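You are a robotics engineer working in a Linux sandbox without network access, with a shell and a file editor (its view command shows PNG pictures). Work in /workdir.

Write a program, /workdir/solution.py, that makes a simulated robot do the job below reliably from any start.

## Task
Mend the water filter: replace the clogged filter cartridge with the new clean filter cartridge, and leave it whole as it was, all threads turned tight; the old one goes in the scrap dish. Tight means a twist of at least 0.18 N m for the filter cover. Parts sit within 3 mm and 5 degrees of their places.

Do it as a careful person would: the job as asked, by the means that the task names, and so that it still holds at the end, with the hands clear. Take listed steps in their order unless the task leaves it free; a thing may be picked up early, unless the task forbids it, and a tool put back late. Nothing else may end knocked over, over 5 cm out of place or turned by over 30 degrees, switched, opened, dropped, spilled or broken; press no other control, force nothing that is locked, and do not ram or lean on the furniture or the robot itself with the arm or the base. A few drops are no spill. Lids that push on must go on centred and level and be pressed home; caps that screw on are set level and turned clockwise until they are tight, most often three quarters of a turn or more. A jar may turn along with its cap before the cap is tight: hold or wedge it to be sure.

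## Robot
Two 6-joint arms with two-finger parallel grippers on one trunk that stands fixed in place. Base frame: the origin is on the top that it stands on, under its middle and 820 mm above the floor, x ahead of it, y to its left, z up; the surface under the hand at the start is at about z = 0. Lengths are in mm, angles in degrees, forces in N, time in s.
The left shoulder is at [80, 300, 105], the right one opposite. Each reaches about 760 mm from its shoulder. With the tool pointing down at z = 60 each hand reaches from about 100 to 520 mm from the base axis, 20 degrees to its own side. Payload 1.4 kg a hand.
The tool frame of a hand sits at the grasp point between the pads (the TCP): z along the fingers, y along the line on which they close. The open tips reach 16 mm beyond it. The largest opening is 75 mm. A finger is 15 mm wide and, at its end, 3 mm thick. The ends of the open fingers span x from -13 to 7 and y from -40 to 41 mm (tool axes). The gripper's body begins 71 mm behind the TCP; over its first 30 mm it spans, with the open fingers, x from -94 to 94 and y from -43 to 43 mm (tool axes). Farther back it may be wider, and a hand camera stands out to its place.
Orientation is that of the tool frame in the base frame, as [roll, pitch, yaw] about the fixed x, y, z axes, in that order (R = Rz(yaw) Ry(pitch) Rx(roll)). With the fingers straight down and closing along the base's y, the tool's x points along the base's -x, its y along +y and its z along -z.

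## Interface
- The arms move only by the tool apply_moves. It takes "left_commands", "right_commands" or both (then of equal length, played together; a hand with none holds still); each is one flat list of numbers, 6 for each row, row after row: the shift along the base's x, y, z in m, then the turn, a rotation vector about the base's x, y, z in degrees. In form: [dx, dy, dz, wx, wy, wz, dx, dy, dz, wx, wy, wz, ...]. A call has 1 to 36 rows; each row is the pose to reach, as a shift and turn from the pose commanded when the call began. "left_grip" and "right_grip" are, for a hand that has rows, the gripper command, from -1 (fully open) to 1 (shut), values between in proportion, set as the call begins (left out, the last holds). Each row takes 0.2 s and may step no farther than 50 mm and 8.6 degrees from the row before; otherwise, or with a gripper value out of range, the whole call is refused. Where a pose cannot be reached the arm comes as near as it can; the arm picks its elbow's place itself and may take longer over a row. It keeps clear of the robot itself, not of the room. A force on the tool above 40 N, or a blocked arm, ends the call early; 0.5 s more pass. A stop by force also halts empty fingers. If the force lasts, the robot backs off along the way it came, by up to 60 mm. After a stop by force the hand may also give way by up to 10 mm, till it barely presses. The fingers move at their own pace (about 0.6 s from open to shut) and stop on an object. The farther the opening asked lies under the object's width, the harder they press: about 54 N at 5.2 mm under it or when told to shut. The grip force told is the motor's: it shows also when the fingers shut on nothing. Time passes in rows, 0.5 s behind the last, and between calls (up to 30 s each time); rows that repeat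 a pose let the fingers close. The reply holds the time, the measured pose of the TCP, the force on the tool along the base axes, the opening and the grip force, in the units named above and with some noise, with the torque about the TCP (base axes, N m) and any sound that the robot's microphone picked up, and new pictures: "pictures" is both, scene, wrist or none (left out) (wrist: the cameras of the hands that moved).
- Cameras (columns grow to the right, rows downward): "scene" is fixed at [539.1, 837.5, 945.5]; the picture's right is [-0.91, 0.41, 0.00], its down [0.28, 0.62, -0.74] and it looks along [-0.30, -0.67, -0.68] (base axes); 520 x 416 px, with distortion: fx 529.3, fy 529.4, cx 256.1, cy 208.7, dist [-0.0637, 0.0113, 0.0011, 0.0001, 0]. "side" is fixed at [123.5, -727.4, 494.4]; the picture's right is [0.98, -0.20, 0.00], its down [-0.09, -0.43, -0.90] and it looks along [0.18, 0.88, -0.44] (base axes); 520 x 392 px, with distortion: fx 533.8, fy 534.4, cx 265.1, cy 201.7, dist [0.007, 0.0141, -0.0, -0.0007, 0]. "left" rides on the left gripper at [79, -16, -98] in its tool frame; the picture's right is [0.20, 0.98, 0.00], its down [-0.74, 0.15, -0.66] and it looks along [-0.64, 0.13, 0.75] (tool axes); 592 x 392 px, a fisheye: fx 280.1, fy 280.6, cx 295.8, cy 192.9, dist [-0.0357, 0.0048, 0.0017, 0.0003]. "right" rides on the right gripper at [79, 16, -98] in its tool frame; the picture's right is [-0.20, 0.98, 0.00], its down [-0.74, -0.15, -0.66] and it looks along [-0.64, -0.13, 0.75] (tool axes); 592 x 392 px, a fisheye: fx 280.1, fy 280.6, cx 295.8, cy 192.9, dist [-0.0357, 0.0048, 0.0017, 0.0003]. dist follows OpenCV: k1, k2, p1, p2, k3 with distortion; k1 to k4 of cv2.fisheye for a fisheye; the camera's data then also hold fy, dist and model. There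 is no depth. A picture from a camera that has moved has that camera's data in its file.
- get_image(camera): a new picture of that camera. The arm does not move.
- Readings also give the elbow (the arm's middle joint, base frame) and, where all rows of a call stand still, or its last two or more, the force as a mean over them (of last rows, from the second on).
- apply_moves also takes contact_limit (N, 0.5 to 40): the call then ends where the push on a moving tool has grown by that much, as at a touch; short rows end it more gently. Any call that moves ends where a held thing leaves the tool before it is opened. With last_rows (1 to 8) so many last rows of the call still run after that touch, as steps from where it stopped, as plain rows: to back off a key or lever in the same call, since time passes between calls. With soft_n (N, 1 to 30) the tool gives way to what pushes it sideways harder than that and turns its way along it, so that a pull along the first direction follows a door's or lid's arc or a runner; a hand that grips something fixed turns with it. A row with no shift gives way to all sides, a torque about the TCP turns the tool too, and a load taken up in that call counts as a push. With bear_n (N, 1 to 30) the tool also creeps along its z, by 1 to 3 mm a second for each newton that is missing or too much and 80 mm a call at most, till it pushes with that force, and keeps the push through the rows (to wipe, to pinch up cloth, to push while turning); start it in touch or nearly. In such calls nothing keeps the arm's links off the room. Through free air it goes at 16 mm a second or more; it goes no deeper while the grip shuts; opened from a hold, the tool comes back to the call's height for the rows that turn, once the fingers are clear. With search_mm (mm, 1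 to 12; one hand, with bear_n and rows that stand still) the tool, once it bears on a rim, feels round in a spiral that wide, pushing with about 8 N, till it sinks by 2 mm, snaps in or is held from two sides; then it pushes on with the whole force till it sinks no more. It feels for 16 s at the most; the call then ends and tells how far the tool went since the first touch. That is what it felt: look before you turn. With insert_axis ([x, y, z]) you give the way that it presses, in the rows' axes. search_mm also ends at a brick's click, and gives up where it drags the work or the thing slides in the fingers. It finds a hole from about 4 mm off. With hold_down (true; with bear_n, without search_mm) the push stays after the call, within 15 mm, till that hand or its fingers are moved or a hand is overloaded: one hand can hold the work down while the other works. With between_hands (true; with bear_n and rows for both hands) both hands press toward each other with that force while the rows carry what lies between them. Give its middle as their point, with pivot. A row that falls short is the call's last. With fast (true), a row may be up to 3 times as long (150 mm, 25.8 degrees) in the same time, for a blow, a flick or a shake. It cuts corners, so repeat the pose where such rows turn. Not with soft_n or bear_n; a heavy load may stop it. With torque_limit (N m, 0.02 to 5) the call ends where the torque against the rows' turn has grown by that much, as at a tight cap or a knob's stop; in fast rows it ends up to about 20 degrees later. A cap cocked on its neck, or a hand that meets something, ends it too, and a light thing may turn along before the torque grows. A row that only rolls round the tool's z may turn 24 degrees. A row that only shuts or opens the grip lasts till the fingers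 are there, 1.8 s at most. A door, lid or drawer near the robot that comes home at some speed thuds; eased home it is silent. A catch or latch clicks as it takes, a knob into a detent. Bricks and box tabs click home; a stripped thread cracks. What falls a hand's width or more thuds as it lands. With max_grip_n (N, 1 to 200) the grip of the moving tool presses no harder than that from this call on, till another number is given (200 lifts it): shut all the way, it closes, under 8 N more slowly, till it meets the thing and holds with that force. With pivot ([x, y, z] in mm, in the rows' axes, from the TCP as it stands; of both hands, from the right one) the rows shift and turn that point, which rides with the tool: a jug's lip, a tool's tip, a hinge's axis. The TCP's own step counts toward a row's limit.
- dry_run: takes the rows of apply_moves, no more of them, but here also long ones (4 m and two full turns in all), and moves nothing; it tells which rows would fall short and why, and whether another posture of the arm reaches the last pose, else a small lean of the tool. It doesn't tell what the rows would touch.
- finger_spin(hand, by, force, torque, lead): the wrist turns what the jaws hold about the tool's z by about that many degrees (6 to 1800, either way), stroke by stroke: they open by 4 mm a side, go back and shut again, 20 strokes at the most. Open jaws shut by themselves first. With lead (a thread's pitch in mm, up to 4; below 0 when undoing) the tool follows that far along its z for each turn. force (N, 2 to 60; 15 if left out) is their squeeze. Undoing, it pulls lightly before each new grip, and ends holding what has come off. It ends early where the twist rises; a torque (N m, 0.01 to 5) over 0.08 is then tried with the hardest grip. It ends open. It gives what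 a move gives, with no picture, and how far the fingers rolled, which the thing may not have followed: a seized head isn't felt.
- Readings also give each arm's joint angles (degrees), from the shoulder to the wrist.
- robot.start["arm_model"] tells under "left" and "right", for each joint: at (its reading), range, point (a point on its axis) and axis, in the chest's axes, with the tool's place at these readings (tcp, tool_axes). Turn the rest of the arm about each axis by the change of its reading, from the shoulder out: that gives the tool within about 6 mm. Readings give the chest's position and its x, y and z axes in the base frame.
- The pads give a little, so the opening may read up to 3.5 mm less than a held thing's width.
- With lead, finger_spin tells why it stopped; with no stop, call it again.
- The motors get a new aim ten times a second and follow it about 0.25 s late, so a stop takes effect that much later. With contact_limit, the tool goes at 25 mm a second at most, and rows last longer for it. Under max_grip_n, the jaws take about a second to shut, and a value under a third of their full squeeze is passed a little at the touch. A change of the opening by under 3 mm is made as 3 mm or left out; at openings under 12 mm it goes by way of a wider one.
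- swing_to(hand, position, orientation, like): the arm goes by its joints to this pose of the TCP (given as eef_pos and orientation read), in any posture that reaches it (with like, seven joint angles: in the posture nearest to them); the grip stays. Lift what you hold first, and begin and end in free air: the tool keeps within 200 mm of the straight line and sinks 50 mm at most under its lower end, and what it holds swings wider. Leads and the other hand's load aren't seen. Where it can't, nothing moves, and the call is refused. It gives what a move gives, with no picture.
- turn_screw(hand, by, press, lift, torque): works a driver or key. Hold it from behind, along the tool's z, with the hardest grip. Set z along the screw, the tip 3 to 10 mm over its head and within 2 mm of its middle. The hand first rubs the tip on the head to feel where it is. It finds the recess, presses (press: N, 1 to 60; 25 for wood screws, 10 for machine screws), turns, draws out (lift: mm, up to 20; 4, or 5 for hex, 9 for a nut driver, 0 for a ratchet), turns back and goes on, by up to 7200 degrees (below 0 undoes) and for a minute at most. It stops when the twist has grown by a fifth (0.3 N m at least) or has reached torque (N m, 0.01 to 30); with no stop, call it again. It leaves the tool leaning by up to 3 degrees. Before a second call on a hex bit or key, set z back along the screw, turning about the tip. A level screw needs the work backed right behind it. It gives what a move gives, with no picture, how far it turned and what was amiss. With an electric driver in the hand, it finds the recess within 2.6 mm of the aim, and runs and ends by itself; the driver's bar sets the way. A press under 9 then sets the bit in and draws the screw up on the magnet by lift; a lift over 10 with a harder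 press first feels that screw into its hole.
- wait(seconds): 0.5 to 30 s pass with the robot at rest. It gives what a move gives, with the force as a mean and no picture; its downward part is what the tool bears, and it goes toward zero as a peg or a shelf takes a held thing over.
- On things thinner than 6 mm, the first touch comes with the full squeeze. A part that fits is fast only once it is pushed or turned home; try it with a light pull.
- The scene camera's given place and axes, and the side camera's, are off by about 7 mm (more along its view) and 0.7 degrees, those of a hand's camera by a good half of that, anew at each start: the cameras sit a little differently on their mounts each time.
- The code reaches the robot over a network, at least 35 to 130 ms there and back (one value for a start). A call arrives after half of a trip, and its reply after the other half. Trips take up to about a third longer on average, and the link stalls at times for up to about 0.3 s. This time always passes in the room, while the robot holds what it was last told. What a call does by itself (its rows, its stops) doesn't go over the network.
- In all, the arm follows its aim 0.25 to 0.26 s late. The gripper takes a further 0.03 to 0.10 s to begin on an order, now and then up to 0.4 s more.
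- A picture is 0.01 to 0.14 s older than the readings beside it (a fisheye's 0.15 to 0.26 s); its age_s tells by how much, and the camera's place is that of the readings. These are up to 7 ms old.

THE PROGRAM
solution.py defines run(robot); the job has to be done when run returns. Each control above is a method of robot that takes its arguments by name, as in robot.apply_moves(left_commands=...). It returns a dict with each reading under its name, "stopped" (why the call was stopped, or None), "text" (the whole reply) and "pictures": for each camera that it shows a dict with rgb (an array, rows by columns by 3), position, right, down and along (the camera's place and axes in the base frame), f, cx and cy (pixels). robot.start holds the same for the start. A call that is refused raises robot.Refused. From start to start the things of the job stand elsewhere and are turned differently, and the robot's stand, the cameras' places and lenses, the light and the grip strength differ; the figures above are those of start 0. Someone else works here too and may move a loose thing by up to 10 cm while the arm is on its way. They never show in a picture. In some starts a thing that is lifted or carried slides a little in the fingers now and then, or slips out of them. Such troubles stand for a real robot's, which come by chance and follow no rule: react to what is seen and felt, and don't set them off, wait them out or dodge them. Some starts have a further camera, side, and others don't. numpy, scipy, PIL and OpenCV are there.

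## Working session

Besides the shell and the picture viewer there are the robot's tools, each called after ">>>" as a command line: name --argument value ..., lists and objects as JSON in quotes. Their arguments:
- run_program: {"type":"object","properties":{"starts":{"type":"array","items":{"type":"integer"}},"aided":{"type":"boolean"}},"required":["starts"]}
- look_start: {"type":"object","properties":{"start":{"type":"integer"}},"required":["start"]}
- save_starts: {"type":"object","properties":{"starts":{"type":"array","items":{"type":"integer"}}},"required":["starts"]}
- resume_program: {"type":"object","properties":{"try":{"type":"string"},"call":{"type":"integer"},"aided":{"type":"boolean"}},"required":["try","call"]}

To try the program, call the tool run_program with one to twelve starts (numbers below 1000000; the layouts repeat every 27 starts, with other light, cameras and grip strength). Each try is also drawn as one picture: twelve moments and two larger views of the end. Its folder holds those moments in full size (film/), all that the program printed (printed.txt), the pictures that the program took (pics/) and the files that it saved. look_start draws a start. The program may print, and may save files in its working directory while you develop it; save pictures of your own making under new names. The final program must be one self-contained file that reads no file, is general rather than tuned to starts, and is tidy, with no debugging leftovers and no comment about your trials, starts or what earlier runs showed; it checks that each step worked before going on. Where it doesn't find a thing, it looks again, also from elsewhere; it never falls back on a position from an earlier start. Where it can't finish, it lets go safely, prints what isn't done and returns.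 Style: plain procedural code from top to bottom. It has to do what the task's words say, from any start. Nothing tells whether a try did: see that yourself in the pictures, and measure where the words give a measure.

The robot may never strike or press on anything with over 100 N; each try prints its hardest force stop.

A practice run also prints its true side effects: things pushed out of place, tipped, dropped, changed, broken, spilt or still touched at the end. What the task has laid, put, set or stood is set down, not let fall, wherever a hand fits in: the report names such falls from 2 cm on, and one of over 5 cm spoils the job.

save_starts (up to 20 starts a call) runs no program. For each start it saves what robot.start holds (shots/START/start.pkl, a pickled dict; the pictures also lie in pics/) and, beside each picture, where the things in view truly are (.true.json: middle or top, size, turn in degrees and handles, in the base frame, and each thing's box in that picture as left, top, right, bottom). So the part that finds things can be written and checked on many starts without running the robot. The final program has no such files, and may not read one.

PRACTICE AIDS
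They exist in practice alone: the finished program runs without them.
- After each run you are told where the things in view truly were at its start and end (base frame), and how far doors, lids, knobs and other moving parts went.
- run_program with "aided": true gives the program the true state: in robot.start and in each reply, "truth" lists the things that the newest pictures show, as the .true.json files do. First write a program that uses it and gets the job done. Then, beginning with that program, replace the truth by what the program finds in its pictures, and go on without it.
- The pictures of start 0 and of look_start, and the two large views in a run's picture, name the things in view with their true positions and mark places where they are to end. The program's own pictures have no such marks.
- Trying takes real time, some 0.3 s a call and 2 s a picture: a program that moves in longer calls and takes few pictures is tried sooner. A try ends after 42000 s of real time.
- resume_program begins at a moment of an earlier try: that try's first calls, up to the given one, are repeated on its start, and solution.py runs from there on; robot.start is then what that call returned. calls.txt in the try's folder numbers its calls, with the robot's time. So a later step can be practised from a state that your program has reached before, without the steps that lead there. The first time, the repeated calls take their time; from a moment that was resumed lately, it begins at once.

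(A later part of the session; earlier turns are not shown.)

View /workdir/tmp/v.png

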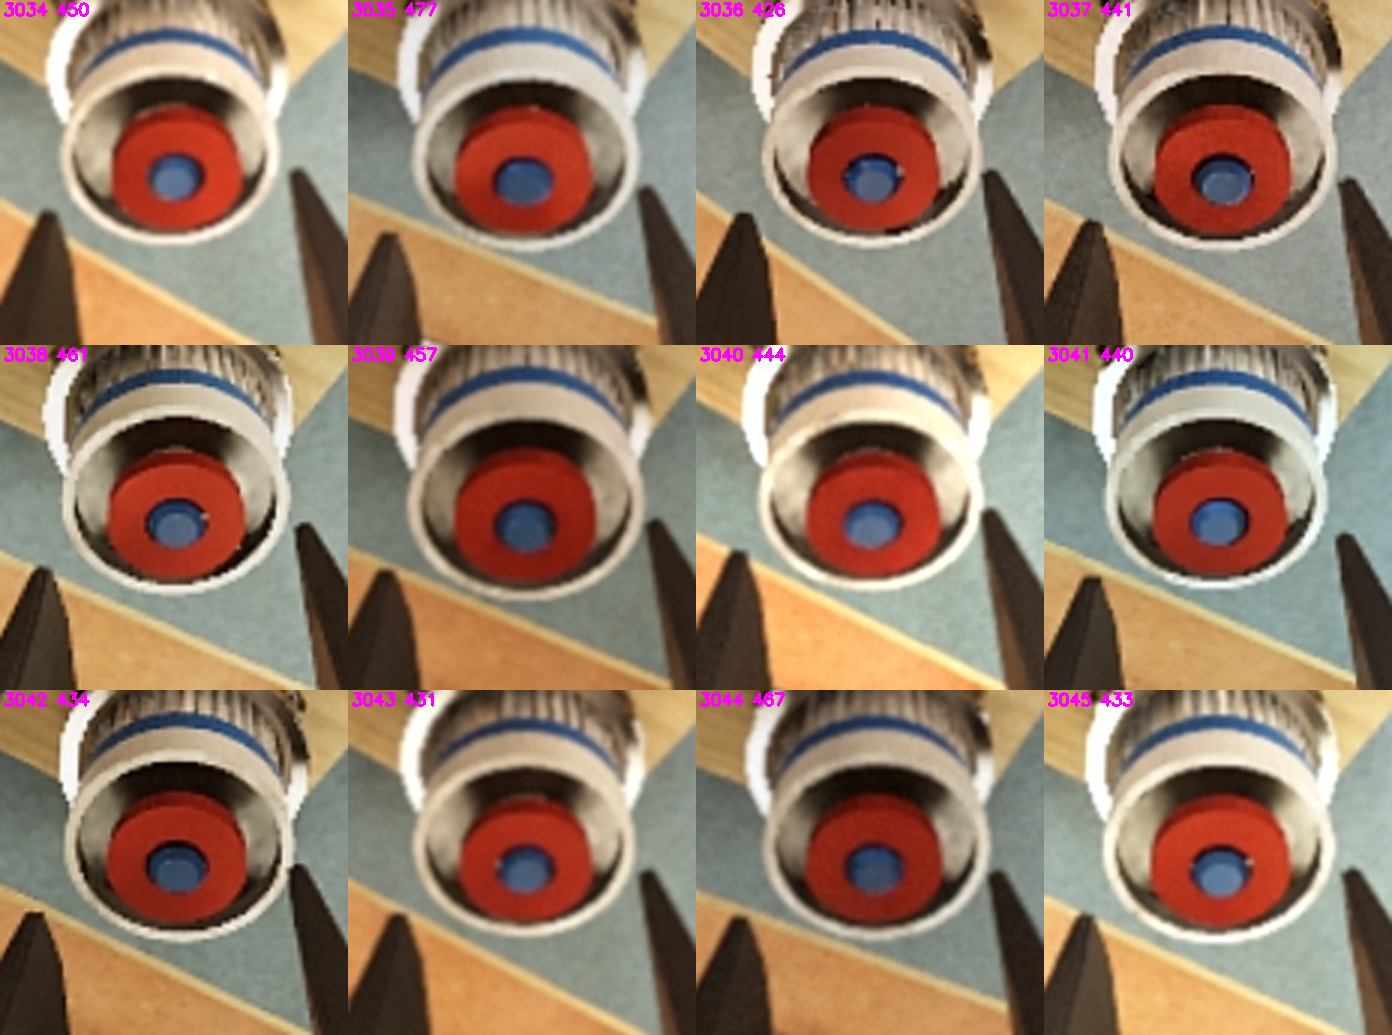

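View /workdir/runs/046_start3029/film.png

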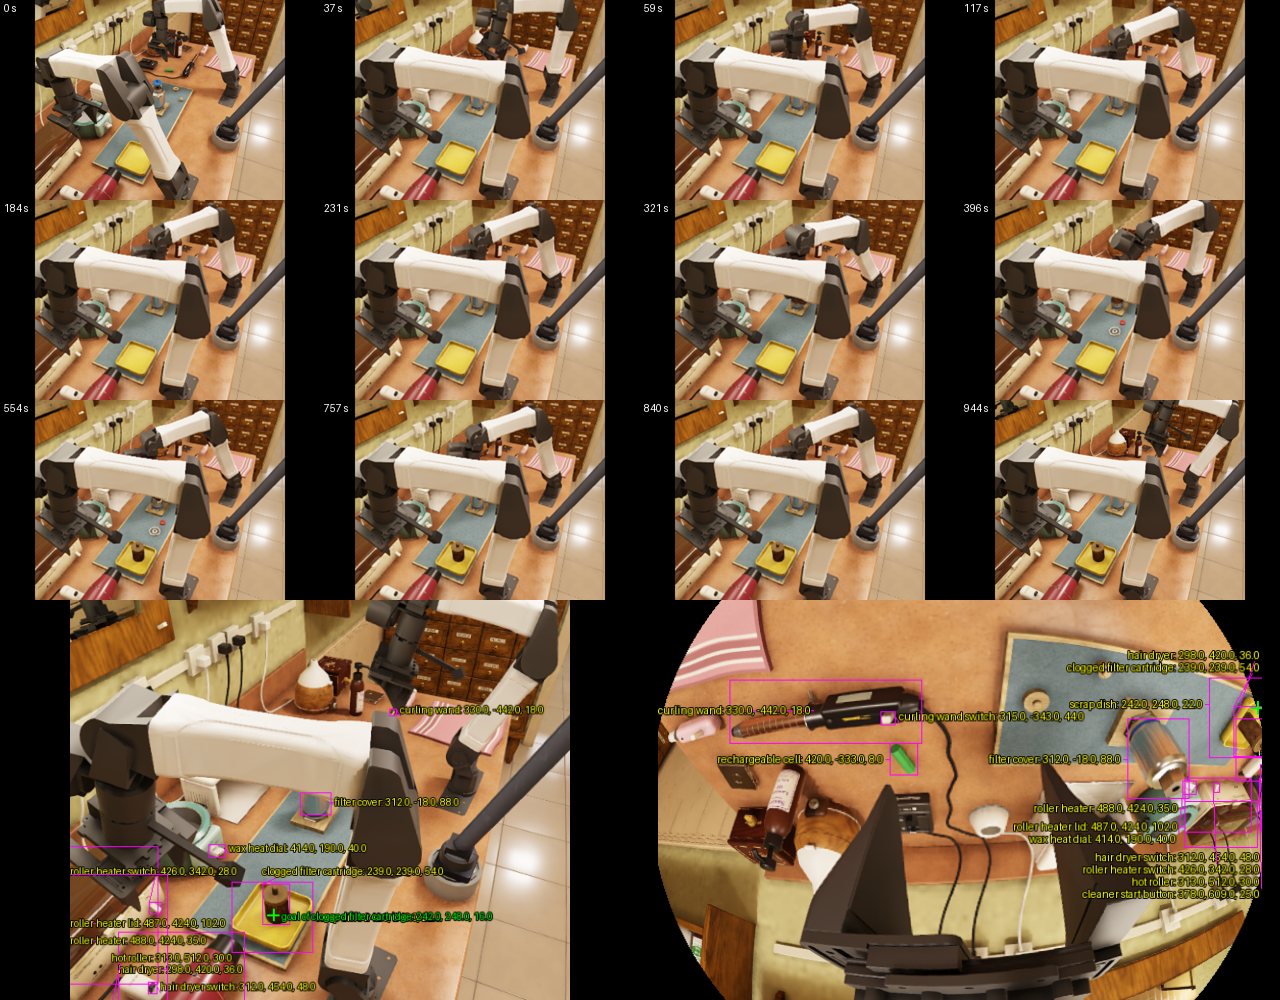

